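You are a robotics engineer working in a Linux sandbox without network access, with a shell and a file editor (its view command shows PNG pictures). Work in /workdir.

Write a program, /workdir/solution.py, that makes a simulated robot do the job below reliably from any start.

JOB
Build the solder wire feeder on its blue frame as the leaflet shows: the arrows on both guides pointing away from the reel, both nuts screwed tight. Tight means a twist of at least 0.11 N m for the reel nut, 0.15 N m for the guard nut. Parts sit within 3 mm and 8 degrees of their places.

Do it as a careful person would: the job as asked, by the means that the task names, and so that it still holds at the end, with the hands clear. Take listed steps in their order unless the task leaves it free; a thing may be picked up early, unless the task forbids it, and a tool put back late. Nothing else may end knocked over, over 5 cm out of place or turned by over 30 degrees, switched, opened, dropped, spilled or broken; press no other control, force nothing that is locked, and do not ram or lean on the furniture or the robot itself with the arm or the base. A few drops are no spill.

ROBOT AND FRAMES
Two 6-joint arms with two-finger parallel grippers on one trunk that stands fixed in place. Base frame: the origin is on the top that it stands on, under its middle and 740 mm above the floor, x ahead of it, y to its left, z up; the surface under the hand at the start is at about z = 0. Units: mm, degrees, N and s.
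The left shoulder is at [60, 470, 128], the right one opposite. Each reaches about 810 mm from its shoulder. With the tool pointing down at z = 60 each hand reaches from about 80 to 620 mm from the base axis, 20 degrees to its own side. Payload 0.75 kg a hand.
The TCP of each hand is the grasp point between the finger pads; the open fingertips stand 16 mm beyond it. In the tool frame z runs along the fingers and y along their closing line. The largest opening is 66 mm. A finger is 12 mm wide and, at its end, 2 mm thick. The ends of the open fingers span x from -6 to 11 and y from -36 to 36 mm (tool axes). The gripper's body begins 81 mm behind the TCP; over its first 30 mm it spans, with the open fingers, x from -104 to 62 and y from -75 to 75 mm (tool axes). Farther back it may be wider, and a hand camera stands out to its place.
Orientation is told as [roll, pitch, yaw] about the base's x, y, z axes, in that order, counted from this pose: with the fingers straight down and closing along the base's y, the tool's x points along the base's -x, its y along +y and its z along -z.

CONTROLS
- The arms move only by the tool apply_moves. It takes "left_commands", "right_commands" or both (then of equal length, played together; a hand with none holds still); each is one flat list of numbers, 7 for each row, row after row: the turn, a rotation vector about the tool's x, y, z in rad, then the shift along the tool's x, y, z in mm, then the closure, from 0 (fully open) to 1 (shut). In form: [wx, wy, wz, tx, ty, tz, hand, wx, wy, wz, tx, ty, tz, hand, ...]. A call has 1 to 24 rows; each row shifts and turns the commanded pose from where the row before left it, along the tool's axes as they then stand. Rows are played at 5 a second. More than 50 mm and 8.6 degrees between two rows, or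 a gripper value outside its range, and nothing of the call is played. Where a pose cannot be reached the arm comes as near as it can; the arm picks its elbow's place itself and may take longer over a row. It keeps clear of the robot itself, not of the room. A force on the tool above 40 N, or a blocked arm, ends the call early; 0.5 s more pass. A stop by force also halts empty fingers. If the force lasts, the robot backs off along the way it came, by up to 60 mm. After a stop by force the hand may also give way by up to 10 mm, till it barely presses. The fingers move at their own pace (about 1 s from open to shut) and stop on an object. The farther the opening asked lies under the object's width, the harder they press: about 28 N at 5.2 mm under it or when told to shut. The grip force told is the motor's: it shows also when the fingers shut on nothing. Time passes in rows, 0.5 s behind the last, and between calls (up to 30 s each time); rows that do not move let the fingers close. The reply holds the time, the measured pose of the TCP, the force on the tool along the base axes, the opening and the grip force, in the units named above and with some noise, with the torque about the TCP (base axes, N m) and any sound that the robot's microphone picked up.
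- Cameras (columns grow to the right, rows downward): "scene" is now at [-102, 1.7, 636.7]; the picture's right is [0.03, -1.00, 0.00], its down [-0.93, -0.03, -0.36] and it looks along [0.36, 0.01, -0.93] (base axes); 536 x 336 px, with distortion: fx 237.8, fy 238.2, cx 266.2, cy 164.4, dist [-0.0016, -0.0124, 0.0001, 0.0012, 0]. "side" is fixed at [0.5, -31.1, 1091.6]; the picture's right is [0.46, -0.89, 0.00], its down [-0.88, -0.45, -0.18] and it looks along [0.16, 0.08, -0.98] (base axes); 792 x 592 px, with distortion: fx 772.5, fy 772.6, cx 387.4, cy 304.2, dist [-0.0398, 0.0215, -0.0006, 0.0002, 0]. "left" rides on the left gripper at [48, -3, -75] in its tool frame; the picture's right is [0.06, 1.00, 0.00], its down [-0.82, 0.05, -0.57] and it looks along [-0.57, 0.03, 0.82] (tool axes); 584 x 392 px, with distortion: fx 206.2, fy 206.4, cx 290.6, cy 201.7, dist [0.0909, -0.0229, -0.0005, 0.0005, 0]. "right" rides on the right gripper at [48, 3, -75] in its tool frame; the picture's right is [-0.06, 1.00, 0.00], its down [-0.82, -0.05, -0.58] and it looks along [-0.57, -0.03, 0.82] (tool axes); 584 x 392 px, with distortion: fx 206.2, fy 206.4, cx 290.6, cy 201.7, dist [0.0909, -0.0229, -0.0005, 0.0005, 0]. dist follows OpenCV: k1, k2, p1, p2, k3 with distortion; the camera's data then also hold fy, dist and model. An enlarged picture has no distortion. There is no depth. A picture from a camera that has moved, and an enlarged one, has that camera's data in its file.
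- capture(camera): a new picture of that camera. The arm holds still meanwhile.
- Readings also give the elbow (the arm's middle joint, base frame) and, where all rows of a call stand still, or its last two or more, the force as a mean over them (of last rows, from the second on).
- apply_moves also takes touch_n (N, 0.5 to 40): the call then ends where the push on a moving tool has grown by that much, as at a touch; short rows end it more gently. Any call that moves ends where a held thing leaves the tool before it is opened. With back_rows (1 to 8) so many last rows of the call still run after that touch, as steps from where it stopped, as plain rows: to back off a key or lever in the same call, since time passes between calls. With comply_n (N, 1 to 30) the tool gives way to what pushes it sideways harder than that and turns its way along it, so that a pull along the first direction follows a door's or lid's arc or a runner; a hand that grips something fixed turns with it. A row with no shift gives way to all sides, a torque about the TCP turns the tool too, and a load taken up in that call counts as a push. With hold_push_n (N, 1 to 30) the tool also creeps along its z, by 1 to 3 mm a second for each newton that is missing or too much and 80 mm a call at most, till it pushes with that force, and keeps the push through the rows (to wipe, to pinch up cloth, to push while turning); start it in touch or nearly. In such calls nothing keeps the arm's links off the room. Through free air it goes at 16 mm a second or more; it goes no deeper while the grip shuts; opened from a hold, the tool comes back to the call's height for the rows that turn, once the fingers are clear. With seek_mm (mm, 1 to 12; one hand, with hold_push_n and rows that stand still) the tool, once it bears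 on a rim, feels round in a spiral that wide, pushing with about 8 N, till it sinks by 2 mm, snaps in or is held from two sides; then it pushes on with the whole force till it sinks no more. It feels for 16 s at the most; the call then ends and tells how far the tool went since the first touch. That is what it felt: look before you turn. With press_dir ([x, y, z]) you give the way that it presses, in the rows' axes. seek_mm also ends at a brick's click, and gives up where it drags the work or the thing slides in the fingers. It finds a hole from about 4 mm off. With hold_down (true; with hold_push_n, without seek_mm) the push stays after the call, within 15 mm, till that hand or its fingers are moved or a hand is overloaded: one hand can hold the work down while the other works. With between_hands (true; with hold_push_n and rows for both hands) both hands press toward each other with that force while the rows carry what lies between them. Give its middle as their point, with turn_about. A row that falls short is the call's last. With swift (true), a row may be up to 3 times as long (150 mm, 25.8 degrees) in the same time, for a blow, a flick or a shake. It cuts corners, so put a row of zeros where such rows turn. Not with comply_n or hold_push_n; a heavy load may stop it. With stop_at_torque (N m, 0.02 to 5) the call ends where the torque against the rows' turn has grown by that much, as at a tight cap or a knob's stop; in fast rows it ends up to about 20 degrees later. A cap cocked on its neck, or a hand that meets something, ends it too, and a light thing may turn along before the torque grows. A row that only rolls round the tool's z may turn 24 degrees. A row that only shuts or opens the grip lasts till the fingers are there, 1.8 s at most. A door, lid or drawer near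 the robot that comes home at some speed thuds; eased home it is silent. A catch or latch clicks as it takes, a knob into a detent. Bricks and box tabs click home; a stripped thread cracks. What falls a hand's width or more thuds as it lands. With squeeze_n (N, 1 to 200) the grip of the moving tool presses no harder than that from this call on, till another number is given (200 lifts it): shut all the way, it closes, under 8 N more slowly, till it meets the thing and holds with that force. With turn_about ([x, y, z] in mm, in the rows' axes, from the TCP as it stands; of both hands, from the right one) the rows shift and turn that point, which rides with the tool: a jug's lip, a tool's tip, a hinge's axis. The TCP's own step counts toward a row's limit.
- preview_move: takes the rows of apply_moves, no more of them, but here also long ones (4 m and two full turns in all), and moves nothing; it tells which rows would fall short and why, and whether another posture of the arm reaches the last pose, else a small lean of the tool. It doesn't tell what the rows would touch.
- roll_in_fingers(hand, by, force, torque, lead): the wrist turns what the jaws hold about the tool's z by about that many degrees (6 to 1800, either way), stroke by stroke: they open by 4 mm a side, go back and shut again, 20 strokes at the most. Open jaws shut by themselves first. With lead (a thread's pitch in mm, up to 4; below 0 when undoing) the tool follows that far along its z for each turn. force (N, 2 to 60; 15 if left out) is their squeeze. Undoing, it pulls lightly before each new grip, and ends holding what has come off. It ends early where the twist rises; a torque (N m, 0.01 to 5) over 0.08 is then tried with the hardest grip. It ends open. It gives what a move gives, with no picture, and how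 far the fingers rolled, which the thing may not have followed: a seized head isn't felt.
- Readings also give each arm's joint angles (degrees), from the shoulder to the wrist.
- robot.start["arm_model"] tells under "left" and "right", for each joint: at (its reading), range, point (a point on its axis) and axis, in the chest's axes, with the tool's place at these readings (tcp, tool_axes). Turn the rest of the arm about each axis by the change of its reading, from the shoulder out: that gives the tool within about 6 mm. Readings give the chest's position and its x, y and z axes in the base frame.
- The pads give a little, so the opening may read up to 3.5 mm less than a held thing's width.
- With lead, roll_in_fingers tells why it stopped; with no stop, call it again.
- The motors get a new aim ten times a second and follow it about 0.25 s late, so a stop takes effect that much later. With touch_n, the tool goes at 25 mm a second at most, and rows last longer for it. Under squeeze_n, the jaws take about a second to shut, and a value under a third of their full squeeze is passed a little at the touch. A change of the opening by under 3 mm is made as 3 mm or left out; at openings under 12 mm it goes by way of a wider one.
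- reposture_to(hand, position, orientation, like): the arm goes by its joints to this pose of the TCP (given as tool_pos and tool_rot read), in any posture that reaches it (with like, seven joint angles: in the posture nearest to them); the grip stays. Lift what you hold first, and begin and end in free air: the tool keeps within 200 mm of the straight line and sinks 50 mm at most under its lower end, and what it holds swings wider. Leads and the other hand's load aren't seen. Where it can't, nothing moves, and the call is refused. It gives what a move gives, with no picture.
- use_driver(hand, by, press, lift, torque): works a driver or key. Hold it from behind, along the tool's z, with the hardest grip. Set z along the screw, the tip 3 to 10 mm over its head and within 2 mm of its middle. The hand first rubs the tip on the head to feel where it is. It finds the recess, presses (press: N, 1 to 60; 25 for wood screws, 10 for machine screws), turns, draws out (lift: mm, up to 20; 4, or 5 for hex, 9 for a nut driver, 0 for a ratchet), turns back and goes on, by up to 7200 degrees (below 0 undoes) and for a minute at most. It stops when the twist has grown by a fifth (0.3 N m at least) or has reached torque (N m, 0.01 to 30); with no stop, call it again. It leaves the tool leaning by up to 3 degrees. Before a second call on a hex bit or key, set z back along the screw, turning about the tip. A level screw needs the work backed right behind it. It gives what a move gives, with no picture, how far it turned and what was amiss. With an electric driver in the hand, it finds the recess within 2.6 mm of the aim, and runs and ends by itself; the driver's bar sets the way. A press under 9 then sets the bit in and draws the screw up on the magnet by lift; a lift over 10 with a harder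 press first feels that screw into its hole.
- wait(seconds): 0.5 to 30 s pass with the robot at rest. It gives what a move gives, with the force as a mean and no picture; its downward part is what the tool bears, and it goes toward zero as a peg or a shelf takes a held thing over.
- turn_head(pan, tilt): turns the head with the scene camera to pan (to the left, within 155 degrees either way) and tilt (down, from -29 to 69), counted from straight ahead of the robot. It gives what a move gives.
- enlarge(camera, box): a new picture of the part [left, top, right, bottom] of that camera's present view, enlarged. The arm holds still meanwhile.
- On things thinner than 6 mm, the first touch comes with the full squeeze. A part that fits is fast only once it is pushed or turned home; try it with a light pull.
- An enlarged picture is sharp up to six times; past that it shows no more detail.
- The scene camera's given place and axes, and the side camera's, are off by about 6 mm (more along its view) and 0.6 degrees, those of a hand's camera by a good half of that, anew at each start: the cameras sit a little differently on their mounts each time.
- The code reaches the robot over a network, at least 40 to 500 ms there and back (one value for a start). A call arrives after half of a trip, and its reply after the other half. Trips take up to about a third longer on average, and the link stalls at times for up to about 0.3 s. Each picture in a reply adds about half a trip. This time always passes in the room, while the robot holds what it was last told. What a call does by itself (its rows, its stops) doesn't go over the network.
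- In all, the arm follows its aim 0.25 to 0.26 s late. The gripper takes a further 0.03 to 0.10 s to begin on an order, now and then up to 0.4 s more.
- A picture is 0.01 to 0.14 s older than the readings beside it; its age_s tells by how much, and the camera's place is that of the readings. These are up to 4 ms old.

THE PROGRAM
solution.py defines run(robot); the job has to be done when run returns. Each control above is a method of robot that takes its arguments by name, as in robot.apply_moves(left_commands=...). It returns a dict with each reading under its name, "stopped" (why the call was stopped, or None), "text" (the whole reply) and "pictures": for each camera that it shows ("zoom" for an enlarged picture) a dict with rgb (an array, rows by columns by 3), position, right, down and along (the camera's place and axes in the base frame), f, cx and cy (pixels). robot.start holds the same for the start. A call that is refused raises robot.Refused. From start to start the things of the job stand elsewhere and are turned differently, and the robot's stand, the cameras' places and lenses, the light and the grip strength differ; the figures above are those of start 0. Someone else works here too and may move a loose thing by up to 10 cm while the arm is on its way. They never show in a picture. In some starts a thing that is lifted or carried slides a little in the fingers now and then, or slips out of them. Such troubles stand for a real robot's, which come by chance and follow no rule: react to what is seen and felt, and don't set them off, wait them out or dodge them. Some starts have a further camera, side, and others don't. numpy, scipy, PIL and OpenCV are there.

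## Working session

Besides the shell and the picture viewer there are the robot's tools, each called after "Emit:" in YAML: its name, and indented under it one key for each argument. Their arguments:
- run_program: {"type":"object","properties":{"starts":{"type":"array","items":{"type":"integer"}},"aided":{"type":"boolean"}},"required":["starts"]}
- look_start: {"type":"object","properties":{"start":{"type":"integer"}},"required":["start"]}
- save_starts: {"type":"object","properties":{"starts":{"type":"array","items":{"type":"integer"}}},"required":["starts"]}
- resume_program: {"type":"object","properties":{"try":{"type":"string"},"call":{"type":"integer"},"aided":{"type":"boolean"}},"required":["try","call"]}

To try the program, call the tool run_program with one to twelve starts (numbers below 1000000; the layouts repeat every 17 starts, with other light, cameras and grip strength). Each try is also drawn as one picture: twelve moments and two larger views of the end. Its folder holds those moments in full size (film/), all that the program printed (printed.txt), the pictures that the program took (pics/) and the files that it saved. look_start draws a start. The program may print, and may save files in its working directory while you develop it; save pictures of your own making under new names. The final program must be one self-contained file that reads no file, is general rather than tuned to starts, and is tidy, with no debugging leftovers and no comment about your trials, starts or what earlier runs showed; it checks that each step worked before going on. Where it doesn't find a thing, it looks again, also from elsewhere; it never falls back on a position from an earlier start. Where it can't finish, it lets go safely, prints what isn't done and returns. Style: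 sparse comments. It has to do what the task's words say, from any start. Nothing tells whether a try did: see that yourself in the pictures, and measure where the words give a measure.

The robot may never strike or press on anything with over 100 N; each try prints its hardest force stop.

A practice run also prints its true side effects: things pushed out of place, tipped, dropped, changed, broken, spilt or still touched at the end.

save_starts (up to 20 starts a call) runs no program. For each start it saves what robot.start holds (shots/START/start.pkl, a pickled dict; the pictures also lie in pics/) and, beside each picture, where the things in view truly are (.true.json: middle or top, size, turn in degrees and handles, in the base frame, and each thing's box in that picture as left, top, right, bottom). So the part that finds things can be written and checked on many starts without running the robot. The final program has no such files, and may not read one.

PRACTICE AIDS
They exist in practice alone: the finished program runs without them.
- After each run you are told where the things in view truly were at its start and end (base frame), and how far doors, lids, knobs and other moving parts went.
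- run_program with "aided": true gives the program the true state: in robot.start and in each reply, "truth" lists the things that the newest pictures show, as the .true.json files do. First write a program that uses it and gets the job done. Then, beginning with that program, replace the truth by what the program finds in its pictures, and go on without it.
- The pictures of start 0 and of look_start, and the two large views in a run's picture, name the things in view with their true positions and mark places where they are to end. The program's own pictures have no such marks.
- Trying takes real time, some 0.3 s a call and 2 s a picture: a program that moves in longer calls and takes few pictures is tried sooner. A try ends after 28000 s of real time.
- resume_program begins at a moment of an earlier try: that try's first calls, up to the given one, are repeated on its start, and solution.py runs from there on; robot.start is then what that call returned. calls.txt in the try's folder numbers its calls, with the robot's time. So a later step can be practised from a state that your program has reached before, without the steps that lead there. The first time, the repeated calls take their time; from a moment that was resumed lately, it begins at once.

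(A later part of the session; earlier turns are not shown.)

```bash
cd /workdir; cat src/h_job.py
```

```text
# ---------------------------------------------------------------- what the hands see

class Sight:
    """Fits things in the hands' pictures. frame is the frame's pose as last seen, tilt and all."""

    def __init__(self, room):
        self.room, self.frame = room, None

    def see_frame(self, arm, views, fresh=False, doubt=1.0):
        """Fits the frame; looks for it all over the first picture if it is not where it was."""
        view = views[0]
        hand = [view.fingers] + ([(arm.load.shape, view.tool @ arm.held, 0.8)] if arm.load else [])
        prior = self.room.frame if fresh else self.frame
        spread = np.array([6, 6, 2.5, 0.6, 0.6, 3] if fresh else [3, 3, 1, 0.3, 0.3, 2]) * doubt

        def fit(T):
            for reach in ((4 * doubt, 2), (2, 1, 0.5)):
                result = Fit(FRAME, views, T, spread, others=hand + self.room.mounted(T), reach=reach)
                T = result.pose
            return result

        def best(fits):
            return max(fits, key=lambda f: f.score + f.weakest + 0.06 * (f is first))

        found = first = fit(prior)
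        if found.weakest < (0.48 if fresh else 0.38):
            found = best([found] + [fit(prior @ shift(*step)) for step in [*ring(0, 0, 0, 4.5, 6), *ring(0, 0, 0, 9, 8)]])
        if found.weakest < 0.33:
            finds = search(BASE, Tones(view, hidden_by(view, hand)), prior[:3, 3], 140, hand)
            found = best([found] + [fit(T) for _, T in finds[:6] if abs(yaw_of(inv(prior) @ T)) < 60])
        LOG(f"frame {found.score:.2f}/{found.weakest:.2f} moved {twist(inv(prior) @ found.pose).round(1)} sd {found.spread.round(2)}")  # dev
        SHOW("frame", views, [(FRAME, found.pose, hand + self.room.mounted(found.pose))], arm)  # dev
        if found.score > 0.33 and found.weakest > (0.25 if fresh else 0.2):
            self.frame, self.room.frame = found.pose, upright(found.pose, PLATE_Z)
        elif fresh or found.score < 0.25:
            raise Unseen("the frame is not in sight")
        return found

    def see_load(self, arm):
        """Fits the held part, which may have slid or swung between the fingers; gives the picture if it is found."""
        view = arm.zoom(apply(arm.tool @ arm.held, arm.load.shape.points), 14)
        kind, prior = arm.load, view.tool @ arm.held
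        pivot = view.tool @ shift(2, 0, TIP - 3)

        def fit(T, slack):
            spread = [1.5 * slack, 0.6, 1.5 * slack, 0.8, 1.5 * slack, 1.5 if kind.period else 0.01]
            return Fit(kind.shape, [view], T, spread, pivot, [view.fingers], (2, 1, 0.4))

        steps = [(0, 0, 0)] + [(x, 0, z) for x in (-1.2, 1.2) for z in (-3, -1, 2) if not arm.sureness]
        found = best_of(fit(pivot @ shift(*step) @ inv(pivot) @ prior, 1) for step in steps)
        if found.score < max(0.9 * arm.sureness, 0.5):
            slips = [pivot @ shift(x, 0, z) @ turn(y=swing) @ inv(pivot) @ prior
                     for x in (-5, 0, 5) for z in (-3, 1, 5, 9) for swing in (-30, -15, 0, 15, 30)]
            other = fit(best_of(fit(T, 3) for T in slips).pose, 2)
            found = other if other.score > found.score + 0.03 else found
        LOG(f"held {found.score:.2f} moved {twist(inv(pivot) @ found.pose @ inv(prior) @ pivot).round(1)} sd {found.spread.round(2)} gap {arm.gap}")  # dev
        SHOW("held", [view], [(kind.shape, found.pose, [view.fingers])], arm, kind)  # dev
        if found.score < 0.33:
            return None
        arm.held, arm.sureness = inv(view.tool) @ found.pose, found.score
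        return view

    def inspect(self, arm, frame=True, fresh=False):
        """Looks at the held part and at the frame under it."""
        close = self.see_load(arm)
        if close is None:
            raise Trouble(f"the {arm.load.name} has turned in the fingers")
        if frame:
            self.see_frame(arm, [arm.look(), close], fresh)

    def see_fingers(self, arm):
        """Finds where the camera sits on the gripper, from the outline of the open fingers."""
        outline, view = finger_outline(arm.gap), arm.look()
        fit = best_of(Fit(outline, [view], view.tool, [5, 5, 5, 0.4, 0.4, 0.4], reach=(4, 2, 0.8, 0.4), start=view.tool @ shift(*step))
                      for step in itertools.product((-5, 0, 5), (-4, 4), (-5, 0, 5)))
        LOG(f"fingers {fit.score:.2f} {twist(inv(view.tool) @ fit.pose).round(2)} sd {fit.spread.round(2)}")  # dev
        if fit.score > 0.6:
            arm.mount = inv(fit.pose) @ view.pose
        return fit.score > 0.6

    def spot(self, arm, kind, expected, radius=130):
        """The pose of an upright thing in the hand's picture, near where it is expected; None if it is not there."""
        view = arm.look()
        covers = [view.fingers] + ([] if self.room.frame is None else self.room.mounted(self.room.frame))
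        finds = search(kind, Tones(view, hidden_by(view, covers)), expected[:3, 3], radius, covers, guesses=[expected])
        finds = [T for quality, T in finds if quality > 0.7 and self.room.vacant(kind, apply(upright(T, expected[2, 3]), kind.centre))]
        LOG("spot", [(T[:3, 3] - expected[:3, 3]).round() for T in finds[:1]])  # dev
        SHOW("spot", [view], [(kind.shape, T, covers) for T in finds[:1]], arm, kind)  # dev
        return kind.alike(upright(finds[0], finds[0][2, 3]), expected) if finds else None

    def refine(self, arm, kind, part, doubt, askew=False):
        """The exact pose of a part under the hand."""
        view = arm.zoom(apply(part, kind.shape.points), 8 + 2 * doubt)
        others = [view.fingers] + (self.room.known(kind) if askew else [])
        spread = kind.spread(0.7 * doubt, 0.7 * doubt, 1.5, 2) if askew else kind.spread(doubt, 0.6 * doubt, 0.3, 5 * doubt)
        starts = [part] + [shift(*step) @ part for step in ring(0, 0, 0, doubt, 6)]
        starts += [part @ turn(z=yaw) for yaw in (-20, 20) if kind.period == 60]
        fit = best_of(Fit(kind.shape, [view], part, spread, others=others, reach=(2.5, 1.2, 0.5), start=T) for T in starts)
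        LOG(f"refine {fit.score:.2f} moved {twist(inv(part) @ fit.pose).round(1)} z {fit.pose[2, 3]:.1f} sd {fit.spread.round(2)} arrow {kind.arrow(view, fit.pose):.2f}")  # dev
        SHOW("refine", [view], [(kind.shape, fit.pose, others)], arm, kind)  # dev
        if fit.score < (0.25 if askew else 0.35) or kind.arrow(view, fit.pose) < 0:
            raise Trouble(f"the {kind.name} is not where it was")
        return fit.pose

    def check(self, arm, kind):
        """The pose of a part that has been let go on its pins, relative to its seat; None if it is not there."""
        close = arm.zoom(apply(self.frame @ kind.seat, kind.shape.points), 14)
        self.room.seated.append(kind)
        try:
            self.see_frame(arm, [arm.look(), close])
        finally:
            self.room.seated.remove(kind)
        seat = self.frame @ kind.seat
        others = [close.fingers, *self.room.mounted(self.frame)]
        fits = [Fit(kind.shape, [close], seat @ shift(z=z), kind.spread(0.5, 2, 2, 3), others=others, reach=(2, 1, 0.5))
                for z in np.arange(0, kind.entry + 2, 3)]
        fit = max(fits, key=lambda f: f.score + 0.05 * (f is fits[0]))
        miss = inv(seat) @ fit.pose
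        LOG(f"check {kind.name} {fit.score:.2f} {twist(miss).round(1)} sd {fit.spread.round(2)} arrow {kind.arrow(close, fit.pose):.2f}")  # dev
        SHOW("check", [close], [(kind.shape, fit.pose, others)], arm, kind)  # dev
        return miss if fit.score > 0.35 and kind.arrow(close, fit.pose) >= 0 else None


# ---------------------------------------------------------------- the job

class Job:
    def __init__(self, robot):
        self.robot = robot
        self.arms = [Arm(robot, "left"), Arm(robot, "right")]
        self.room = Room(robot, self.arms)
        self.planner = Planner(self.room)
        self.sight = Sight(self.room)
        self.pinned = self.tight = False
        self.astray = None

    def travel(self, arm, goal):
        q = arm.joints_for(goal)
        if q is None:
            raise Trouble(f"the {arm.hand} arm can't reach")
        if not arm.follow(self.planner.route(arm, q)):
            raise Trouble(f"the {arm.hand} arm was stopped: {arm.stopped}")

    def park(self, but=None):
        for arm in self.arms:
            home = shift(arm.shoulder[0] + 170, arm.shoulder[1], 310) @ DOWN
            if arm is not but and norm(arm.miss(home)[:3]) > 40:
                self.travel(arm, home)
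                before = arm.read  # dev
                arm.reposture(arm.aim[:3, 3])
                LOG(f"parked {arm.hand} jump {twist(inv(before) @ arm.read).round(1)} drift {arm.drift.round(1)} bias {arm.bias.round(1)}")  # dev

    def calibrate(self, arm):
        """Finds the joints' offsets and the camera's mount from several views of the frame."""
        self.park(but=arm)
        sure = self.sight.see_fingers(arm)
        mount, first = arm.mount, self.room.frame
        known = any(other.calibrated for other in self.arms)
        doubts = np.r_[[2.0] * 6, [0.25 if sure else 4] * 3, [0.25] * 3, [2, 2, 0.3, 0.5] if known else [10, 10, 0.3, 2]]
        seen, x = [], np.zeros(16)

        def frame(x):
            return first @ untwist([*x[12:15], 0, 0, x[15]])

        def misfit(x):
            poses = [inv(frame(x)) @ arm.chain.forward(q + x[:6]) @ untwist(x[6:12]) @ mount @ T for q, T in seen]
            return np.concatenate([twist(T) / [0.4, 0.4, 0.6, 0.2, 0.2, 0.15] for T in poses] + [x / doubts])

        for distance, roll, aside in ((190, 0, (0, 0)), (130, 0, (30, 45)), (130, -45, (-45, 30)), (130, -110, (-20, -45)),
                                      (130, 0, (45, -35)), (125, 90, (0, 0))):
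            self.travel(arm, self.planner.vantage(arm, self.room.frame[:3, 3], distance, roll, aside))
            arm.play([arm.aim])
            view = arm.look()
            try:
                fit = self.sight.see_frame(arm, [view], True, 1.3 if seen else 3)
            except Trouble:
                continue
            seen.append((view.joints, inv(view.pose) @ fit.pose))
            x = least_squares(misfit, x, loss="soft_l1").x
            arm.offsets, arm.mount = x[:6], untwist(x[6:12]) @ mount
            self.room.frame = upright(frame(x), PLATE_Z)
        LOG("calibrated", arm.hand, len(seen), x.round(2), "rms", misfit(x)[:-16].reshape(-1, 6).std(0).round(1))  # dev
        if len(seen) < 3:
            raise Trouble(f"the {arm.hand} hand does not see the frame")
        if not known:
            self.room.correct_head(shift(*(self.room.frame - first)[:2, 3]))
        arm.calibrated = True

    def allowed(self, arm, tool):
        """Whether the robot itself lets the hand go there, and a little farther."""
        self.park(but=arm)
        out = tool[:2, 3] - arm.shoulder[:2]
        above = arm.joints_for(arm.raised(tool))
        down = None if above is None else arm.joints_for(shift(*-4 * out / norm(out), -3) @ tool, above + arm.offsets)
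        return down is not None and arm.allows(self.planner.route(arm, above) + [down])

    def choose(self, kind):
        verdicts = {}
        for carry in self.planner.carries(kind):
            for T in (carry.pick @ carry.grasp.tool, carry.put @ carry.grasp.tool):
                key = (carry.arm.hand, T.round(1).tobytes())
                if key not in verdicts:
                    verdicts[key] = self.allowed(carry.arm, T)
                if not verdicts[key]:
                    break
            else:
                LOG(f"plan {carry.arm.hand} w{carry.grasp.width} lean {tilt_of(carry.pick @ carry.grasp.tool @ DOWN):.0f}>{tilt_of(carry.put @ carry.grasp.tool @ DOWN):.0f} tilt {tilt_of(carry.pick):.0f}>{tilt_of(carry.put):.0f} cost {carry.cost:.1f} q6 {[round(carry.arm.joints_for(T @ carry.grasp.tool)[5]) for T in (carry.pick, carry.put)]}", '' if carry.final else f"to {carry.put[:2, 3].round()}")  # dev
                self.park(but=carry.arm)
                return carry
            if len(verdicts) > 60:
                break
        self.room.forget(kind)
        raise Trouble(f"no hand gets at the {kind.name}")

    def opening(self, kind, grasp, tool):
        """An opening that leaves as much room inside the fingers as outside them."""
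        room = clearance(tool, grasp.width + 4, self.room.obstacles(kind))
        return min(grasp.width + 4 + np.clip(room - 2, 0, 12), OPEN)

    @staticmethod
    def centre(arm, tool, across, up, aloft=False):
        """Corrects the pose of the open fingers round a part."""
        for _ in range(4):
            miss = arm.miss(tool)
            LOG(f"  centre {_} {miss.round(1)} F {arm.force} z {arm.tool[2, 3]:.1f}")  # dev
            if norm(miss[:2]) < across and abs(miss[2]) < up:
                break
            arm.move(tool, free=aloft or abs(miss[2]) < 3)

    @staticmethod
    def shut(arm, kind, grasp, part):
        held = inv(arm.tool) @ part
        arm.grip(0)
        LOG(f"gripped gap {arm.gap} of {grasp.width}, {arm.force}")  # dev
        if not -4 - 0.04 * grasp.width < arm.gap - grasp.width < 2:
            arm.grip(grasp.width + 12)
            raise Trouble(f"the fingers missed the {kind.name}")
        arm.load, arm.grasp, arm.sureness, arm.held_gap = kind, grasp, 0.0, arm.gap
        arm.held = shift(y=-apply(held, grasp.tool[:3, 3])[1]) @ held

    def confirm(self, kind, carry):
        """The pose of a part on the bench as the hand above it sees it, if the plan still fits that."""
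        part = self.sight.spot(carry.arm, kind, carry.pick)
        if part is None:
            self.room.forget(kind)
            raise Trouble(f"the {kind.name} is not where it was")
        self.room.loose[kind] = upright(part, 0)
        obstacles = self.room.obstacles(kind)
        before, now = (self.planner.cost(carry.arm, upright(T, 0) @ carry.grasp.tool, carry.grasp.width, obstacles)
                       for T in (carry.pick, part))
        moved = norm(part[:2, 3] - carry.pick[:2, 3])
        if moved > 35 or now > before + 6 or not self.allowed(carry.arm, upright(part, 0) @ carry.grasp.tool):
            raise Trouble(f"the {kind.name} lies otherwise than was thought")
        return part

    def take(self, kind, carry):
        """Finds a part from above, closes in on it and grips it."""
        arm, grasp, askew = carry.arm, carry.grasp, self.astray is not None
        arm.closure = 0.0
        self.travel(arm, arm.raised(carry.pick @ grasp.tool))
        part = carry.pick if askew or carry.pick[2, 3] > 10 else self.confirm(kind, carry)
        clear = grasp.tool @ shift(z=-kind.depth(grasp.tool))
        arm.settle(arm.raised(part @ clear @ shift(z=-35), 0), 4, 6)
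        part = self.sight.refine(arm, kind, part, 4, askew)
        arm.closure = 1 - self.opening(kind, grasp, part @ grasp.tool) / OPEN
        arm.settle(part @ clear @ shift(z=-7), 1.5, 3)
        closer = self.sight.refine(arm, kind, part, 1.5, askew)
        if norm(closer[:2, 3] - part[:2, 3]) > 3 + 2 * askew:
< truncated lines 270-300 >
... too far."""
        kind = arm.load

        def goal(height):
            tool = place @ inv(arm.held)
            tool = tool if tilt_of(tool @ DOWN) < LEAN - 8 else place @ arm.grasp.tool
            return shift(z=height) @ kind.standing(tool @ arm.held) @ inv(arm.held)

        if norm((arm.tool - goal(0))[:2, 3]) > 15 or norm(arm.miss(goal(0))[3:]) > 25:
            self.travel(arm, arm.raised(goal(0)))
        arm.settle(goal(30), 5, 6)
        if self.sight.see_load(arm):
            arm.settle(goal(8), 3, 3)
        arm.sink(goal(0), press=2.5)
        LOG("put down", twist(inv(place) @ arm.tool @ arm.held).round(1), arm.force)  # dev
        part = arm.tool @ arm.held
        self.room.loose[kind] = upright(part, 0)
        if tilt_of(part) > 8 or not arm.sureness:
            self.astray = part[:2, 3]
        self.release(arm)

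    def let_go(self):
        """Frees the hands: a part stays on its pins if it is on them, and else goes back on the bench."""
        for arm in self.arms:
            if arm.load is None:
                continue
            kind, part, picked = arm.load, arm.tool @ arm.held, self.room.loose[arm.load]
            arm.grasp = arm.grasp._replace(tool=inv(arm.held))
            if self.on_pins(kind, inv(self.room.frame @ kind.seat) @ part):
                self.pinned = True
                self.release(arm)
            elif norm((part - picked)[:3, 3]) < 35 and abs(picked[2, 3]) + tilt_of(picked) < 5:
                self.put_down(arm, upright(part, 0))
            else:
                places = self.planner.settings(kind, arm, arm.grasp, self.room.obstacles(kind))
                self.put_down(arm, places[0][1] if places else picked)

    @staticmethod
    def on_pins(kind, miss):
        return norm(miss[:2, 3]) < 4 and miss[2, 3] < kind.entry - 2.5

    def seat(self, arm, seat):
        """Brings the held part over its pins and down on them."""
        kind, sight = arm.load, self.sight

        def goal(height):
            return sight.frame @ shift(z=height) @ seat @ inv(arm.held)

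        def miss():
            return twist(inv(sight.frame @ seat) @ arm.tool @ arm.held)

        sight.frame = self.room.frame
        self.travel(arm, arm.raised(goal(kind.entry + 22)))
        planned = self.planner.cost(arm, goal(0), arm.grasp.width, self.room.obstacles(kind), kind.entry + 12)
        sight.inspect(arm, fresh=True)
        if self.planner.cost(arm, goal(0), arm.grasp.width, self.room.obstacles(kind), kind.entry + 12) > max(planned, 25) + 25:
            raise Trouble(f"the {kind.name} needs another grip")
        if arm.miss(goal(kind.entry + 22))[2] < -10:
            arm.settle(arm.raised(goal(kind.entry + 22), 0), 4, 5)
            sight.inspect(arm, fresh=True)
        for attempt, aside in enumerate([np.zeros(3)] * 3 + [*ring(0, 0, 0, 1.2, 5)[[0, 2, 4, 1, 3]]]):
            arm.settle(goal(kind.entry + 8), 2, 2.5)
            sight.inspect(arm)
            arm.settle(shift(*aside) @ goal(kind.entry + 3), 0.7, 2.5, 7)
            arm.sink(shift(*aside) @ goal(kind.entry - 5.5), 5.5, 2)
            LOG(f"in {miss().round(1)} F {arm.force}")  # dev
            sight.inspect(arm, frame=False)
            if miss()[2] < kind.entry - 2.5 and norm(miss()[:2]) < 2.5:
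                for step in (6,) if kind.torque else (6, 10):
                    arm.sink(goal(0), step, step - 3)
                    LOG(f"down {miss().round(1)} F {arm.force}")  # dev
                    if miss()[2] < 1:
                        break
                sight.inspect(arm)
                LOG("seat", miss().round(1))  # dev
                deep = kind.entry - 2.5 if kind.torque else kind.entry - 4.5 if attempt else 4
                if miss()[2] < deep and norm(miss()[:2]) < 2.5:
                    return
            arm.move(goal(kind.entry + 5), 10, free=False)
        raise Trouble(f"the {kind.name} does not go on")

    def sweep(self, arm, kind):
        """The clear range of the wrist's roll round the present one, growing as a nut is tightened."""
        obstacles = self.room.obstacles(kind)
        for least in (2, -3, -8):
            ends = []
            for way in (-10, 10):
                joints = [np.r_[arm.q[:5], -arm.side * roll] for roll in np.arange(arm.rolled + way, 16 * way, way)]
                clear = [clearance(arm.chain.forward(q + arm.offsets), arm.gap + 12, obstacles) > least for q in joints]
                count = (clear + [False]).index(False)
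                while count and not arm.allows(joints[:count]):
                    count = max(count - 2, 0)
                ends.append(arm.rolled + count * way)
            LOG("sweep", np.round(ends), round(arm.rolled))  # dev
            if ends[1] - ends[0] > 75:
                return ends
        raise Trouble(f"there is no room to turn the {kind.name}")

    def regrip(self, arm, kind, roll):
        """Lets go of a nut, turns the wrist back to that roll and grips the nut again, well centred."""
        grasp, nut, arm.load = arm.grasp, arm.tool @ arm.held, None
        arm.relax()
        arm.grip(grasp.width + 12)
        self.centre(arm, nut @ inv(arm.held), 2.5, 3, True)
        arm.roll(roll - arm.rolled)
        nut = self.sight.refine(arm, kind, kind.alike(nut, arm.tool @ DOWN), 1.5)
        LOG("nut", twist(inv(self.sight.frame @ kind.seat) @ nut).round(1))  # dev
        dragged = shift(*(nut - self.sight.frame @ kind.seat)[:2, 3])
        if norm(dragged[:2, 3]) > 2:
            self.sight.frame, self.room.frame = dragged @ self.sight.frame, dragged @ self.room.frame
        self.centre(arm, nut @ grasp.tool, 1.0, 2, True)
        self.shut(arm, kind, grasp, nut)

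    def screw(self, arm, kind):
        """Runs a nut down its stud in strokes of the wrist; then turns on slowly, till the twist is well over its measure."""
        start, end = self.sweep(arm, kind)
        margins, snug, turned = [0.07, 0.07, 0.05, 0.03, 0.02], False, 0.0
        while turned < 4000 and margins:
            arm.move(shift(z=-3) @ arm.tool, free=False)
            first = arm.rolled
            LOG(f"  pressed {arm.tool[:3, 3].round(1)} F {arm.force} bias {arm.bias.round(2)}")  # dev
            if snug:
                arm.roll(47.9, 2, stop_at_torque=kind.torque + margins[0])
                LOG(f"tighten {margins[0]} {first:.0f} {arm.rolled:.0f} Tz {arm.torque} F {arm.force} gap {arm.gap}")  # dev
                if "torque" in (arm.stopped or ""):
                    arm.roll(24, 3)
                    LOG(f"extra {arm.rolled:.0f} Tz {arm.torque} F {arm.force} gap {arm.gap}")  # dev
                    return
                snug = False
            else:
                snug = not arm.roll(end - first, 13, stop_at_torque=0.1)
                LOG(f"stroke {first:.0f} {arm.rolled:.0f} {arm.tool[:3, 3].round(1)} Tz {arm.torque} F {arm.force} gap {arm.gap}")  # dev
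                margins = margins[1:] if snug and arm.rolled - first < 30 else margins
            turned += max(arm.rolled - first, 80)
            self.regrip(arm, kind, start)
        raise Trouble(f"the {kind.name} does not get tight")

    def looker(self, point):
        """The arm that is best placed to look at a point; the other gets out of its way."""
        arm = min(self.arms, key=lambda arm: abs(norm(arm.shoulder[:2] - point[:2]) - 330))
        arm.closure = 0.0
        self.park(but=arm)
        return arm

    def lookouts(self, first):
        """Takes a hand over one spot of the bench after another."""
        spots = np.array([first, *itertools.product((110, 330), (-330, -110, 110, 330))], float)
        for spot in spots[np.argsort(norm(spots - first))]:
            arm = self.looker(spot)
            self.travel(arm, self.planner.vantage(arm, [*spot, 0], 210, 0))
            yield arm, spot

    def find_frame(self):
        """Looks for the frame with the hands' cameras, beginning where it was last seen."""
        last = self.room.frame
        for arm, spot in self.lookouts(np.array([250, 0]) if last is None else last[:2, 3]):
            T = self.sight.spot(arm, BASE, shift(*spot, PLATE_Z), 190)
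            if T is not None and self.room.on_bench(T[:2, 3]) and (last is None or abs(yaw_of(inv(last) @ T)) < 90):
                self.room.frame = self.sight.frame = upright(T, PLATE_Z)
                return

    def study(self, kind, point):
        """Looks at a point from three sides; gives the quality and pose of the part, whichever way up it may lie there."""
        arm, views = self.looker(point), []
        for roll in (-110, 0, 110):
            self.travel(arm, self.planner.vantage(arm, point, 120, roll, slant=0.6))
            arm.play([arm.aim])
            views.append(arm.zoom(ring(*point, kind.size), 40))
        quality, T = tumbled(kind, views, point, self.room.known(kind), self.room.headroom)
        LOG(f"study {point.round()} {quality:.2f} at {apply(T, kind.centre).round()} tilt {tilt_of(T):.0f}")  # dev
        SHOW("study", views, [(kind.shape, T, self.room.known(kind))], arm, kind)  # dev
        if kind.reversible and tilt_of(T) > 90:
            T = T @ shift(z=kind.height) @ turn(x=180)
        return quality * self.room.vacant(kind, apply(T, kind.centre)), T

    def leads(self, kind, last):
        """Points where a part may lie, seen first with the head's camera and then with the hands'."""
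        yield from self.room.glimpses(kind, self.room.overview, last)[:3]
        for arm, spot in self.lookouts(last):
            yield from [point for point in self.room.glimpses(kind, arm.look(), last) if norm(point[:2] - spot) < 230][:3]

    def hunt(self, kind):
        """Finds a part that may lie anywhere."""
        last = next((T[:2, 3] for other, T in self.room.absent[::-1] if other is kind), np.array([250.0, 0]))
        finds, tried = [(0.5, None)], []
        for point in self.leads(kind, last if self.astray is None else self.astray):
            if all(norm(point - other) > 25 for other in tried):
                tried.append(point)
                quality, T = self.study(kind, point)
                if 0.35 < quality < 0.9 and norm(apply(T, kind.centre) - point) > 30:
                    quality, T = self.study(kind, apply(T, kind.centre))
                finds.append((quality, T))
                if quality > 0.65:
                    break
        T = max(finds, key=lambda find: find[0])[1]
        if T is None:
            raise Missing(f"the {kind.name} is nowhere in sight")
        standing = tilt_of(T) < 8 and T[2, 3] < 8
        self.astray = None if standing else T[:2, 3]
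        return upright(T, 0) if standing else T

    def examine(self, kind):
        """Looks at a part's seat, also from elsewhere if need be; gives its pose relative to the seat, or None."""
        seat = (self.room.frame @ kind.seat)[:3, 3]
        arm = min(self.arms, key=lambda arm: norm(arm.tool[:3, 3] - seat))
        found = None
        for roll in (None, 60, -60):
            if roll is not None or norm(arm.tool[:3, 3] - seat) > 140:
                arm.closure = 0.0
                self.park(but=arm)
                self.travel(arm, self.planner.vantage(arm, seat, 110, roll or 0))
            miss = self.sight.check(arm, kind)
            if miss is not None and miss[2, 3] < 3:
                return miss
            found = found if miss is None else miss
        return found

    def locate(self, kind):
        """Notes where a part is; gives its pose relative to its seat if it is on its pins."""
        miss = self.examine(kind) if self.pinned else None
        if miss is None:
            self.pinned = False
            self.park()
            self.room.survey()
            if self.astray is not None or kind not in self.room.loose:
                self.room.loose[kind] = self.hunt(kind)
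                off = inv(self.room.frame @ kind.seat) @ self.room.loose[kind]
                miss = self.examine(kind) if norm(off[:2, 3]) < 12 and tilt_of(off) < 15 else None
        if miss is not None:
            self.room.loose[kind], self.astray = self.room.frame @ kind.seat @ miss, None
        return miss

    def advance(self, kind):
        """Does the next thing that a part needs; True once it is seen to be fitted."""
        miss = self.locate(kind)
        if miss is not None and miss[2, 3] < 3 and (self.tight or not kind.torque):
            return True
        carry = self.choose(kind)
        arm = carry.arm
        self.take(kind, carry)
        if not (kind.torque and miss is not None and self.on_pins(kind, miss)):
            self.pinned = False
            self.lift(arm)
            if not carry.final:
                self.put_down(arm, carry.put)
                return False
            self.seat(arm, inv(self.room.frame) @ carry.put)
        self.pinned, self.tight = True, False
        if kind.torque:
            self.screw(arm, kind)
            self.tight = True
        self.release(arm)
        return False

    def fit_part(self, kind):
        self.pinned = self.tight = False
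        troubles, unseen = 0, False
        for _ in range(20):
            try:
                self.let_go()
                if unseen:
                    self.find_frame()
                    unseen = False
                if self.advance(kind):
                    del self.room.loose[kind]
                    self.room.seated.append(kind)
                    return
            except Missing:
                raise
            except (Trouble, self.robot.Refused) as trouble:
                print(f"Trying again: {trouble}")
                LOG("TROUBLE", trouble)  # dev
                troubles, unseen = troubles + 1, isinstance(trouble, Unseen)
                if troubles == 8:
                    break
                if isinstance(trouble, Slip):
                    self.astray = trouble.place
                elif troubles > 1 and kind in self.room.loose:
                    self.astray = self.room.loose[kind][:2, 3]
        raise Trouble(f"the {kind.name} could not be fitted")

    def build(self):
        for arm in self.arms:
            arm.reposture(arm.read[:3, 3] + [-20, 30 * arm.side, 25])
        self.park()
        self.room.survey()
        if self.room.frame is None:
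            self.find_frame()
        if self.room.frame is None:
            raise Missing("the frame is nowhere in sight")
        for arm in sorted(self.arms, key=lambda arm: norm(arm.shoulder - self.room.frame[:3, 3])):
            self.calibrate(arm)
        for kind in PARTS:
            LOG("=====", kind.name)  # dev
            self.fit_part(kind)


def run(robot):
    robot = TAP(robot)  # dev
    job = Job(robot)
    for step in (job.build, job.let_go, job.park):
        try:
            step()
        except (Trouble, robot.Refused) as trouble:
            print(f"Stopped: {trouble}")
    left = [kind.name for kind in PARTS if kind not in job.room.seated]
    print("Not done: " + ", ".join(left) if left else "The feeder is built.")
```

```bash
cd /workdir; sed -n 262,305p src/h_job.py; cat src/f_arm.py
```

```text
        part = carry.pick if askew or carry.pick[2, 3] > 10 else self.confirm(kind, carry)
        clear = grasp.tool @ shift(z=-kind.depth(grasp.tool))
        arm.settle(arm.raised(part @ clear @ shift(z=-35), 0), 4, 6)
        part = self.sight.refine(arm, kind, part, 4, askew)
        arm.closure = 1 - self.opening(kind, grasp, part @ grasp.tool) / OPEN
        arm.settle(part @ clear @ shift(z=-7), 1.5, 3)
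        closer = self.sight.refine(arm, kind, part, 1.5, askew)
        if norm(closer[:2, 3] - part[:2, 3]) > 3 + 2 * askew:
            raise Trouble(f"the {kind.name} is being moved")
        arm.settle(closer @ grasp.tool @ shift(z=-4), 2, 2.5)
        self.centre(arm, closer @ grasp.tool, 1.0 if kind.torque else 1.5, 1.5)
        if arm.force[2] > 12:
            arm.move(shift(z=1.5) @ arm.tool, free=False)
        self.shut(arm, kind, grasp, closer)
        self.astray = None

    def lift(self, arm):
        """Lifts a part a little, out from under the frame's plate if need be, and checks how it hangs."""
        kind, gripped = arm.load, arm.held
        X = apply(inv(self.room.frame) @ arm.tool @ gripped, kind.shape.skin)
        if X[:, 2].max() < -5:
            steps = sorted((step for r in range(0, 25, 3) for step in ring(0, 0, 0, r, 4)), key=norm)
            out = next((step for step in steps if FRAME.distance((X + step) * [1, 1, 0]) > 3), np.zeros(3))
            if out.any():
                arm.move(shift(*self.room.frame[:3, :3] @ out + [0, 0, 2]) @ arm.tool, 6, free=False)
        arm.settle(shift(z=20) @ arm.tool, 5, 8)
        self.sight.inspect(arm, frame=False)
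        if apply(arm.held @ inv(gripped), [0, 0, TIP])[2] > TIP + 4.5:
            raise Trouble(f"the {kind.name} has slid in the fingers")

    def release(self, arm):
        kind, arm.load = arm.load, None
        arm.relax()
        arm.grip(self.opening(kind, arm.grasp, arm.tool))
        LOG(f"released z {arm.tool[2, 3]:.1f} F {arm.force}")  # dev
        arm.move(arm.raised(arm.tool @ shift(z=-kind.depth(arm.grasp.tool) - 14), 0), 15, free=False)

    def put_down(self, arm, place):
        """Sets the held part on the bench; it stays tilted if the hand would have to lean too far."""
        kind = arm.load

        def goal(height):
            tool = place @ inv(arm.held)
            tool = tool if tilt_of(tool @ DOWN) < LEAN - 8 else place @ arm.grasp.tool


# ---------------------------------------------------------------- arms

JOINTS = [0, 1, 3, 4, 5, 6]
OPEN = 66.0
TRAVEL_Z = 150.0
SAG = np.array([0, -0.6, -0.6, 0, 0, 0])
FRICTION = np.array([0.22, 0.55, 0.45, 0.08, 0.05, 0.2])


class Trouble(Exception):
    """A step did not work."""


class Slip(Trouble):
    """A part fell from the fingers."""

    def __init__(self, kind, place):
        super().__init__(f"the {kind.name} slipped out of the fingers")
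        self.place = place


class Unseen(Trouble):
    """The frame is not where it was."""


class Missing(Trouble):
    """A thing is nowhere to be found."""


class Chain:
    """An arm's six moving joints."""

    def __init__(self, start, hand):
        model = start["arm_model"][hand]
        chest = pose(start["chest position"], Rotation.from_matrix(np.transpose(start["chest axes"])).as_matrix())
        self.rest = np.array(model["at"])[JOINTS]
        self.limits = np.array(model["range"])[JOINTS]
        self.points = apply(chest, model["point"])[JOINTS]
        self.axes = np.array(model["axis"])[JOINTS] @ chest[:3, :3].T
        self.axes /= norm(self.axes)[:, None]
        self.tool = chest @ pose(model["tcp"], Rotation.from_matrix(np.transpose(model["tool_axes"])).as_matrix())
        self.stretch = norm(self.points[2] - self.points[1]) + norm(self.points[4] - self.points[2])
        self.hand_length = norm(self.tool[:3, 3] - self.points[4])

    def walk(self, q):
        """The tool's pose, and each joint's point and axis."""
        T, points, axes = np.eye(4), [], []
        turns = Rotation.from_rotvec(self.axes * np.radians(q - self.rest)[:, None]).as_matrix()
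        for point, axis, R in zip(self.points, self.axes, turns):
            points.append(apply(T, point))
            axes.append(T[:3, :3] @ axis)
            T = T @ pose(point - R @ point, R)
        return T @ self.tool, np.array(points), np.array(axes)

    def forward(self, q):
        return self.walk(q)[0]

    def inverse(self, goal, q):
        q = np.array(q, float)
        for _ in range(40):
            T, points, axes = self.walk(q)
            miss = np.r_[goal[:3, 3] - T[:3, 3], 3 * twist(goal @ inv(T))[3:]]
            if np.abs(miss).max() < 1e-3:
                break
            J = np.vstack([np.radians(np.cross(axes, T[:3, 3] - points)).T, 3 * axes.T])
            step = np.linalg.solve(J.T @ J + 1e-3 * np.eye(6), J.T @ miss)
            q += step * min(1, 25 / np.abs(step).max())
        return q


class Arm:
    """One arm. Poses are true ones: the joints' offsets and the camera's mount are allowed for."""

    def __init__(self, robot, hand):
        self.robot, self.hand = robot, hand
        self.side = 1 if hand == "left" else -1
        self.chain = Chain(robot.start, hand)
        self.shoulder = self.chain.points[1]
        self.offsets = np.zeros(6)
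        self.bias = SAG
        self.closure = 0.0
        self.calibrated = False
        self.load = self.grasp = self.held = None
        self.sureness = self.held_gap = 0.0
        self.drift = np.zeros(3)
        self.note(robot.start)
        self.aim = self.read
        self.lens = View(robot.start["pictures"][hand])
        self.given_mount = self.mount = pose((48, -3 * self.side, -75), (inv(self.read) @ self.lens.pose)[:3, :3])
        self.drift = (self.lens.pose @ inv(self.mount) - self.read)[:3, 3]

    def note(self, reply):
        """Takes in a reply's readings; drift is by how much they lie off the places told with the pictures."""
        self.read = pose(reply[self.hand + "_tool_pos"] + self.drift) @ turn(*reply[self.hand + "_tool_rot"]) @ DOWN
        self.q = self.chain.inverse(self.read, np.array(reply[self.hand + "_joint angles"])[JOINTS])
        self.gap = reply[self.hand + "_finger_gap"]
        self.force = np.array(reply[self.hand + "_contact_force"], float)
        self.torque = reply[self.hand + "_torque"][2]
        self.stopped = reply["stopped"]
        self.fell_short = f"{self.hand} hand out of reach" in reply["text"]

    @property
    def tool(self):
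        return self.chain.forward(self.q + self.offsets)

    @property
    def rolled(self):
        return -self.side * self.q[5]

    def joints_for(self, goal, near=None):
        """Motor angles that put the tool at goal, or None if it is out of reach."""
        if near is None:
            dx, dy = goal[:2, 3] - self.shoulder[:2]
            swing = -self.side * np.degrees(np.arctan2(dy, dx))
            near = [swing, 15, 70, 0, 90, wrap(swing + self.side * yaw_of(goal @ DOWN))]
        q = self.chain.inverse(goal, near) - self.offsets
        within = np.all((q > self.chain.limits[:, 0] + 4) & (q < self.chain.limits[:, 1] - 4))
        return q if within and norm(self.chain.forward(q + self.offsets)[:3, 3] - goal[:3, 3]) < 0.1 else None

    def raised(self, T, z=TRAVEL_Z):
        """The pose lifted to travelling height, and drawn in if the arm would be stretched there."""
        T = shift(z=max(z - T[2, 3], 0)) @ T
        wrist = apply(T, [0, 0, -self.chain.hand_length]) - self.shoulder
        over = norm(wrist[:2]) - np.sqrt((self.chain.stretch - 18) ** 2 - wrist[2] ** 2)
        return shift(*-wrist[:2] / norm(wrist[:2]) * max(over, 0)) @ T

    def path(self, q0, q1, step=45.0):
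        """Motor angles along a path that is straight in height, distance and bearing from the shoulder."""
        ends = [self.chain.forward(q + self.offsets) for q in (q0, q1)]
        a, b = (complex(*(T[:2, 3] - self.shoulder[:2])) for T in ends)
        swing = np.angle(b / a)
        length = norm(np.array([abs(b) - abs(a), swing * max(abs(a), abs(b)), ends[1][2, 3] - ends[0][2, 3]]))
        change = q1 - q0
        angle = np.hypot(change[5] - change[0], norm(twist(ends[1] @ inv(ends[0]) @ turn(z=-yaw_of(ends[1] @ inv(ends[0]))))[3:]))
        out = []
        count = int(max(length / step, angle / 7.5)) + 1
        for t in np.arange(1, count + 1) / count:
            q = q0 + t * change + self.offsets
            T = self.chain.forward(q)
            at = (abs(a) + t * (abs(b) - abs(a))) * np.exp(1j * (np.angle(a) + t * swing))
            T[:3, 3] = [self.shoulder[0] + at.real, self.shoulder[1] + at.imag, ends[0][2, 3] * (1 - t) + ends[1][2, 3] * t]
            out.append(self.chain.inverse(T, q) - self.offsets)
        return out

    def send(self, rows, **options):
        """Plays rows of turn and shift; False if the call was stopped."""
        for k in range(0, len(rows), 24):
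            batch = rows[k:k + 24]
            commands = [float(x) for d in batch for x in (*np.radians(d[3:]), *d[:3], self.closure)]
            self.note(self.robot.apply_moves(**{self.hand + "_commands": commands}, **options))
            self.aim = functools.reduce(np.matmul, map(untwist, batch), self.aim)
            if self.stopped:
                LOG('STOP', self.stopped[:130], twist(inv(self.aim) @ self.read).round(1))  # dev
                self.aim = self.read
            if self.load and (self.gap < self.held_gap - 5 or "left the tool" in (self.stopped or "")):
                kind, self.load = self.load, None
                LOG('LOST', self.tool[:3, 3].round(), self.gap)  # dev
                self.relax()
                self.grip(self.held_gap + 4)
                raise Slip(kind, self.tool[:2, 3])
            if self.stopped:
                return False
        return True

    def reposture(self, position, **options):
        """Goes by the joints to a position, the fingers straight down; this also sets the aim exactly."""
        self.note(self.robot.reposture_to(hand=self.hand, position=[float(x) for x in position], orientation=[0, 0, 0], **options))
        self.aim = self.read if self.stopped else shift(*position) @ DOWN

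    def play(self, aims, **options):
        poses = [self.aim]
        for aim in aims:
            last = poses[-1]
            d = twist(inv(last) @ aim)
            count = int(max(norm(d[:3]) / 49.5, norm(d[3:]) / 8.5)) + 1
            poses += [last @ untwist(d * k / count) for k in range(1, count + 1)]
        return self.send([twist(inv(a) @ b) for a, b in zip(poses, poses[1:])], **options)

    def roll(self, angle, step=23.5, **options):
        """Turns the wrist about the tool's z; clockwise, seen from above, for angles over 0."""
        count = int(abs(angle) / step) + 1
        return self.send([np.array([0, 0, 0, 0, 0, angle / count])] * count, **options)

    def follow(self, path, free=True, **options):
        """Runs along motor angles, each aimed past its goal by the joint's sag and friction."""
        aims, start, last = [], self.q, self.q
        command = self.chain.inverse(self.aim, self.q)
        for q in path:
            moving = np.abs(q - last) > 0.04
            command = np.where(moving, q + self.bias + FRICTION * np.sign(q - last), command)
            aims.append(self.chain.forward(command))
            last = np.where(moving, q, last)
        done = self.play(aims, **options)
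        if done and free and not self.fell_short:
            lag = np.where(last != start, last - self.q, 0).clip(-1.5, 1.5)
            self.bias = np.clip(self.bias + 0.7 * lag, SAG - 2, SAG + 2)
        return done

    def move(self, goal, step=45.0, free=True, **options):
        q = self.joints_for(goal, self.q + self.offsets)
        if q is None:
            raise Trouble(f"the {self.hand} arm can't reach")
        return self.follow(self.path(self.q, q, step), free, **options)

    def miss(self, goal):
        return twist(inv(goal) @ self.tool)

    def settle(self, goal, across=1.0, up=2.0, tries=5):
        """Moves through free air until the tool is that near to goal."""
        for _ in range(tries):
            if not self.move(goal):
                raise Trouble(f"the {self.hand} arm was stopped: {self.stopped}")
            miss = self.miss(goal)
            LOG(f"  settle {_ + 1} {miss.round(1)} F {self.force} z {self.tool[2, 3]:.1f}")  # dev
            if norm(miss[:2]) < across and abs(miss[2]) < up:
                break
        if norm(miss[:2]) > across + 6 or abs(miss[2]) > up + 5:
            self.bias = SAG
            raise Trouble(f"the {self.hand} arm does not get to its place")

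    def sink(self, goal, step=6.0, press=3.0):
        """Goes down to goal in short steps, for as long as there is room; so the soft arm never presses hard."""
        slow = False
        for _ in range(24):
            height = self.tool[2, 3] - goal[2, 3]
            aim = max(height - step - 2.5 * slow, -press)
            done = self.move(shift(z=aim) @ goal, 3.2, free=False)
            gain = height - (self.tool[2, 3] - goal[2, 3])
            LOG(f"  sink {height:.1f} -> {height - gain:.1f} F {self.force}")  # dev
            if not done or aim == -press or (slow and gain < 1.5):
                break
            slow = gain < 3

    def allows(self, path):
        """Whether the robot would go along these motor angles without falling short."""
        aims = [self.aim] + [self.chain.forward(q) for q in path[::-1][::len(path) // 23 + 1][::-1]]
        steps = [twist(inv(a) @ b) for a, b in zip(aims, aims[1:])]
        rows = [float(x) for d in steps for x in (*np.radians(d[3:]), *d[:3], self.closure)]
        reply = self.robot.preview_move(**{self.hand + "_commands": rows})
        if f"{self.hand} hand would fall short" in reply: LOG("preview", reply["text"][:400])  # dev
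        return f"{self.hand} hand would fall short" not in reply

    def relax(self):
        """Aims at where the arm is, so that it stays there when nothing holds it any more."""
        self.play([self.chain.forward(self.q + self.bias)])

    def grip(self, gap, **options):
        self.closure = float(np.clip(1 - gap / OPEN, 0, 1))
        self.play([self.aim], **options)

    def sighted(self, picture):
        view = View(picture)
        view.joints = self.chain.inverse(view.pose @ inv(self.given_mount), self.q)
        step = 0.15 * (view.pose @ inv(self.given_mount) - self.read)[:3, 3]
        self.drift, self.read = self.drift + step, shift(*step) @ self.read
        view.tool = self.chain.forward(view.joints + self.offsets)
        view.pose = view.tool @ self.mount
        view.fingers = (fingers(round(self.gap)), view.tool, 1.5)
        return view

    def look(self):
        return self.sighted(self.robot.capture(camera=self.hand)["pictures"][self.hand])

    def zoom(self, points, margin=8.0):
        """An enlarged picture of some points in the room."""
        self.lens.pose = self.tool @ self.mount
        uv = self.lens.pixels(points)
        room = margin * self.lens.f[0] / norm(np.mean(points, axis=0) - self.lens.pose[:3, 3])
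        half = self.lens.size / 2 * np.clip(((np.ptp(uv, axis=0) + 2 * room) / self.lens.size).max(), 0.2, 0.98)
        middle = np.clip((uv.min(0) + uv.max(0)) / 2, half, self.lens.size - 1 - half)
        box = [int(x) for x in (*(middle - half), *(middle + half))]
        return self.sighted(self.robot.enlarge(camera=self.hand, box=box)["pictures"]["zoom"])
```

```bash
cd /workdir; cat src/d_parts.py; cat /tmp/k1.py; ls runs/037_start102/ ; ls runs/037_start102/pics | sed -n '/^7[3-9]/p;/^8[0-9]/p' | grep png | tr '\n' ' '
```

```text
# ---------------------------------------------------------------- what to know of each thing

class Kind:
    """A thing to find. period: the turn after which it looks alike (0 round, 180 but for its arrow)."""

    def __init__(self, name, shape, key, period=0, patches=None, coloured=(0,), reversible=False):
        self.name, self.shape, self.key, self.period, self.reversible = name, shape, key, period, reversible
        solids = [shape.solid(k) for k in coloured]
        self.body = Shape([(solid, 1) for solid in solids])
        self.centre = np.average([solid.mean(0) for solid in solids], 0, [ConvexHull(solid).volume for solid in solids])
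        self.patches = patches or solids
        face = np.vstack(self.patches)
        low, high = face.min(0), face.max(0)
        self.middle = np.r_[(low + high)[:2] / 2, 0]
        self.size = norm(face[:, :2] - self.middle[:2]).max()
        self.blob = 0.2 * np.sqrt(np.prod((high - low)[:2])) + 2
        self.face = high[2]
        self.height = shape.points[:, 2].max()
        self.turns = [turn(z=a) for a in {0: range(0, 360, 15), 60: range(0, 360, 60)}.get(period, [0])]

    def spread(self, across, up, tilt, yaw):
        return [across, across, up, tilt, tilt, yaw if self.period else 0.01]

    def alike(self, T, near):
        """The pose that looks the same as T and is turned most nearly like near."""
        off = yaw_of(inv(T) @ near)
        return T @ turn(z={0: off, 60: off - wrap(off, 60)}.get(self.period, 0))

    def standing(self, T):
        """The pose lowered or raised till the part just touches the bench."""
        return shift(z=-apply(T, self.shape.points)[:, 2].min()) @ T

    def differs(self, T, old):
        change = twist(inv(old) @ self.alike(T, old))
        return norm(change[:2]) > 10 or abs(change[5]) > 20

    def arrow(self, view, T):
        """How clearly a guide's arrow points along its x: 0.2 at best, below 0 if it points the other way."""
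        if self.period != 180 or (view.pose - T)[:3, 3] @ T[:3, 2] < 0.3 * norm((view.pose - T)[:3, 3]):
            return 0.0
        spots = np.array([[-2.7, -2.7, 28], [-2.7, 2.7, 28], [2.7, -2.7, 28], [2.7, 2.7, 28]])
        light = np.log(view.sample(view.smooth, view.pixels(apply(T, spots))[None])[0].max(-1) + 10)
        return float(np.clip(0.5 * (light[2:].mean() - light[:2].mean()), -0.2, 0.2))

    def fitted(self, seat, entry, grasps, spare=(), torque=0.0):
        """Its seat on the frame, how far above that it meets its pin, and the grasps to fit it or only to move it."""
        self.seat, self.entry, self.torque, self.grasps = shift(*seat), entry, torque, grasps
        self.pinches = [*grasps, *spare]
        self.all_grasps = [g for g in self.pinches + self.leaning((-22, 22), 1.5, 6) if self.graspable(g)]
        return self

    def leaning(self, angles, depth, cost):
        """The grasps swung about their closing lines, with the fingertips that far beyond those."""
        return [g._replace(tool=g.tool @ shift(2.5, 0, TIP - 3) @ turn(y=angle) @ shift(-2.5, 0, depth - TIP), cost=g.cost + cost)
                for g in self.pinches for angle in angles]

    def graspable(self, grasp):
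        return fingers(round(grasp.width + 2)).distance(apply(inv(grasp.tool), self.shape.skin)) > -0.5

    def side_grasps(self):
        angles = range(-180, 180, 10)
        return [g for g in self.leaning(angles, 4, 0) + self.leaning(angles, 1, 8) if self.graspable(g)]

    def depth(self, tool):
        """How far the fingertips reach past the part's near side, the tool being there in the part's frame."""
        X = apply(inv(tool), self.shape.skin)
        return TIP - X[np.abs(X[:, 0]) < 25, 2].min()


Grasp = collections.namedtuple("Grasp", "tool width cost")


def pinch(width, x, y, tips, yaws=(0,), cost=0.0, inset=2.5):
    """Grasps with the middle of the fingertips at x, y and tips in the part's frame."""
    return [Grasp(shift(x, y, tips + TIP) @ turn(z=yaw) @ DOWN @ shift(-inset), width, cost) for yaw in yaws]


BOTH_WAYS, CROSSWISE = (0, 180), (90, 270)
GUIDE_GRASPS = pinch(30, 0, 0, 13, BOTH_WAYS), [g for y in (-11, 11) for z in (21, 3) for g in pinch(16, 0, y, z, CROSSWISE, 8)]
BASE = Kind("frame", FRAME, lambda t: t.blue(), 360)
PARTS = [
    Kind("pinch lever", LEVER, lambda t: t.tinted(76, 13, 0.4), 360, coloured=(0, 1))
    .fitted((38, 38, 0), 19, pinch(40.5, -4, -11.25, 4.5, BOTH_WAYS, -18) + pinch(20, -4, -21.5, 4, CROSSWISE, 8),
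            pinch(18, -26, 0, 4, BOTH_WAYS, 6) + pinch(18, 33, 0, 4, BOTH_WAYS, 10)),
    Kind("pinch roller", PINCH_ROLLER, lambda t: t.tinted(4, 20, 0.4), reversible=True)
    .fitted((34, 14.8, 10), 16, pinch(26, 0, 0, 5, inset=2)),
    Kind("drive roller", DRIVE_ROLLER, lambda t: t.tinted(77, 12, 0.4) * (0.6 + 0.4 * band(t.chroma, 0, 1.2, 0.2)), 60,
         reversible=True)
    .fitted((34, -11.4, 10), 15.5, pinch(26, 0, 0, 5, (0, 20, 40), inset=2)),
    Kind("inlet guide", INLET, lambda t: t.bright(), 180, [rect(-8, 8, -15, 15, 28)])
    .fitted((-8, 2, 0), 11, *GUIDE_GRASPS),
    Kind("outlet guide", OUTLET, lambda t: t.tinted(158, 25, 0.45), 180)
    .fitted((76, 1.5, 0), 11, *GUIDE_GRASPS),
    Kind("roller guard", GUARD, lambda t: np.maximum(t.amber(), 0.3 * t.bright()), 360, coloured=(1,))
    .fitted((38, -45, 30), 26, pinch(18, 4, 0, 6.5, BOTH_WAYS), [g for x in (-25, 25) for g in pinch(18, x, 0, 6.5, BOTH_WAYS, 5)]),
    Kind("guard nut", GUARD_NUT, lambda t: t.tinted(82, 12, 0.5) * (0.6 + 0.4 * band(t.chroma, 1.15, 9, 0.2)), 0,
         [GUARD_NUT.solid(0)], (0, 1))
    .fitted((34, -45, 44), 12, pinch(25.4, 0, 0, 8, inset=0), torque=0.15),
    Kind("cork brake disc", CORK, lambda t: t.tinted(59, 12, 0.3, 0.9), 0, [ring(0, 0, 11, 21)], reversible=True)
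    .fitted((-66, 22, 0), 59.3, pinch(42, 0, 0, 3.5, inset=2)),
    Kind("wire reel", REEL, lambda t: t.tinted(42, 16, 0.6), 0, [REEL.solid(0)], (0, 1), reversible=True)
    .fitted((-66, 22, 11), 48.3, pinch(54, 0, 0, 22, inset=2)),
    Kind("reel nut", REEL_NUT, lambda t: t.dark(), 0, [REEL_NUT.solid(0)], (0, 1))
    .fitted((-66, 22, 47), 12.3, pinch(33.4, 0, 0, 7.5, inset=0), torque=0.11),
]
exec(open('/tmp/sv.py').read().split('for d in sorted')[0])
d='/workdir/runs/035_start88'
fs=sorted(glob.glob(d+'/pics/*.png'),key=lambda f:int(os.path.basename(f).split('_')[0])); fs=[f for f in fs if '/000_' not in f]
for i,f in enumerate(fs):
    n=int(os.path.basename(f).split('_')[0])
    if f.endswith('scene.png') and n<600:
        room=Room(R(fs[i:i+10]),[A(470),A(-470)]); v=room.panorama()
        q,T=search(BASE,Tones(v),np.array([310,-80,PLATE_Z]),150)[0]; print(n,'survey',round(q,2),T[:2,3].round(),round(yaw_of(T)))
for f in fs:
    n=int(os.path.basename(f).split('_')[0])
    if 236<=n<320 and 'scene' not in f and not 259<=n<=268:
        v=loadview(f); tool=v.pose@inv(mount_of('right')); s=''
        if 'right' in f:
            cov=[(fingers(26),tool,1.5)]; r=search(BASE,Tones(v,hidden_by(v,cov)),np.array([310,-80,PLATE_Z]),150,cov)
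            s=[(round(float(q),2),T[:3,3].round(),round(yaw_of(T))) for q,T in r[:1]]
        print(os.path.basename(f),tool[:3,3].round(),round(yaw_of(tool@DOWN)),round(tilt_of(tool@DOWN)),s)
print('seat',(shift(310,-78,31.7)@turn(z=-149)@PARTS[2].seat)[:3,3])
calls.txt
film
film.png
pics
printed.txt
solution.py
731_scene.png 732_zoom.png 733_zoom.png 734_zoom.png 735_zoom.png 736_zoom.png 737_zoom.png 738_zoom.png 739_zoom.png 740_zoom.png 744_left.png 747_zoom.png 749_zoom.png 754_zoom.png 756_zoom.png 757_left.png 759_zoom.png 760_left.png 762_zoom.png 763_left.png 771_zoom.png 777_zoom.png 778_left.png 785_zoom.png 789_zoom.png 790_left.png 799_zoom.png 803_zoom.png 804_left.png 813_zoom.png 817_zoom.png 818_left.png 829_zoom.png 835_zoom.png 836_left.png 847_zoom.png 854_zoom.png 855_left.png 862_zoom.png 866_zoom.png 867_left.png 877_zoom.png 887_scene.png 888_zoom.png 889_zoom.png 890_zoom.png 891_zoom.png 892_zoom.png 893_zoom.png 894_zoom.png 895_zoom.png 896_zoom.png 
```

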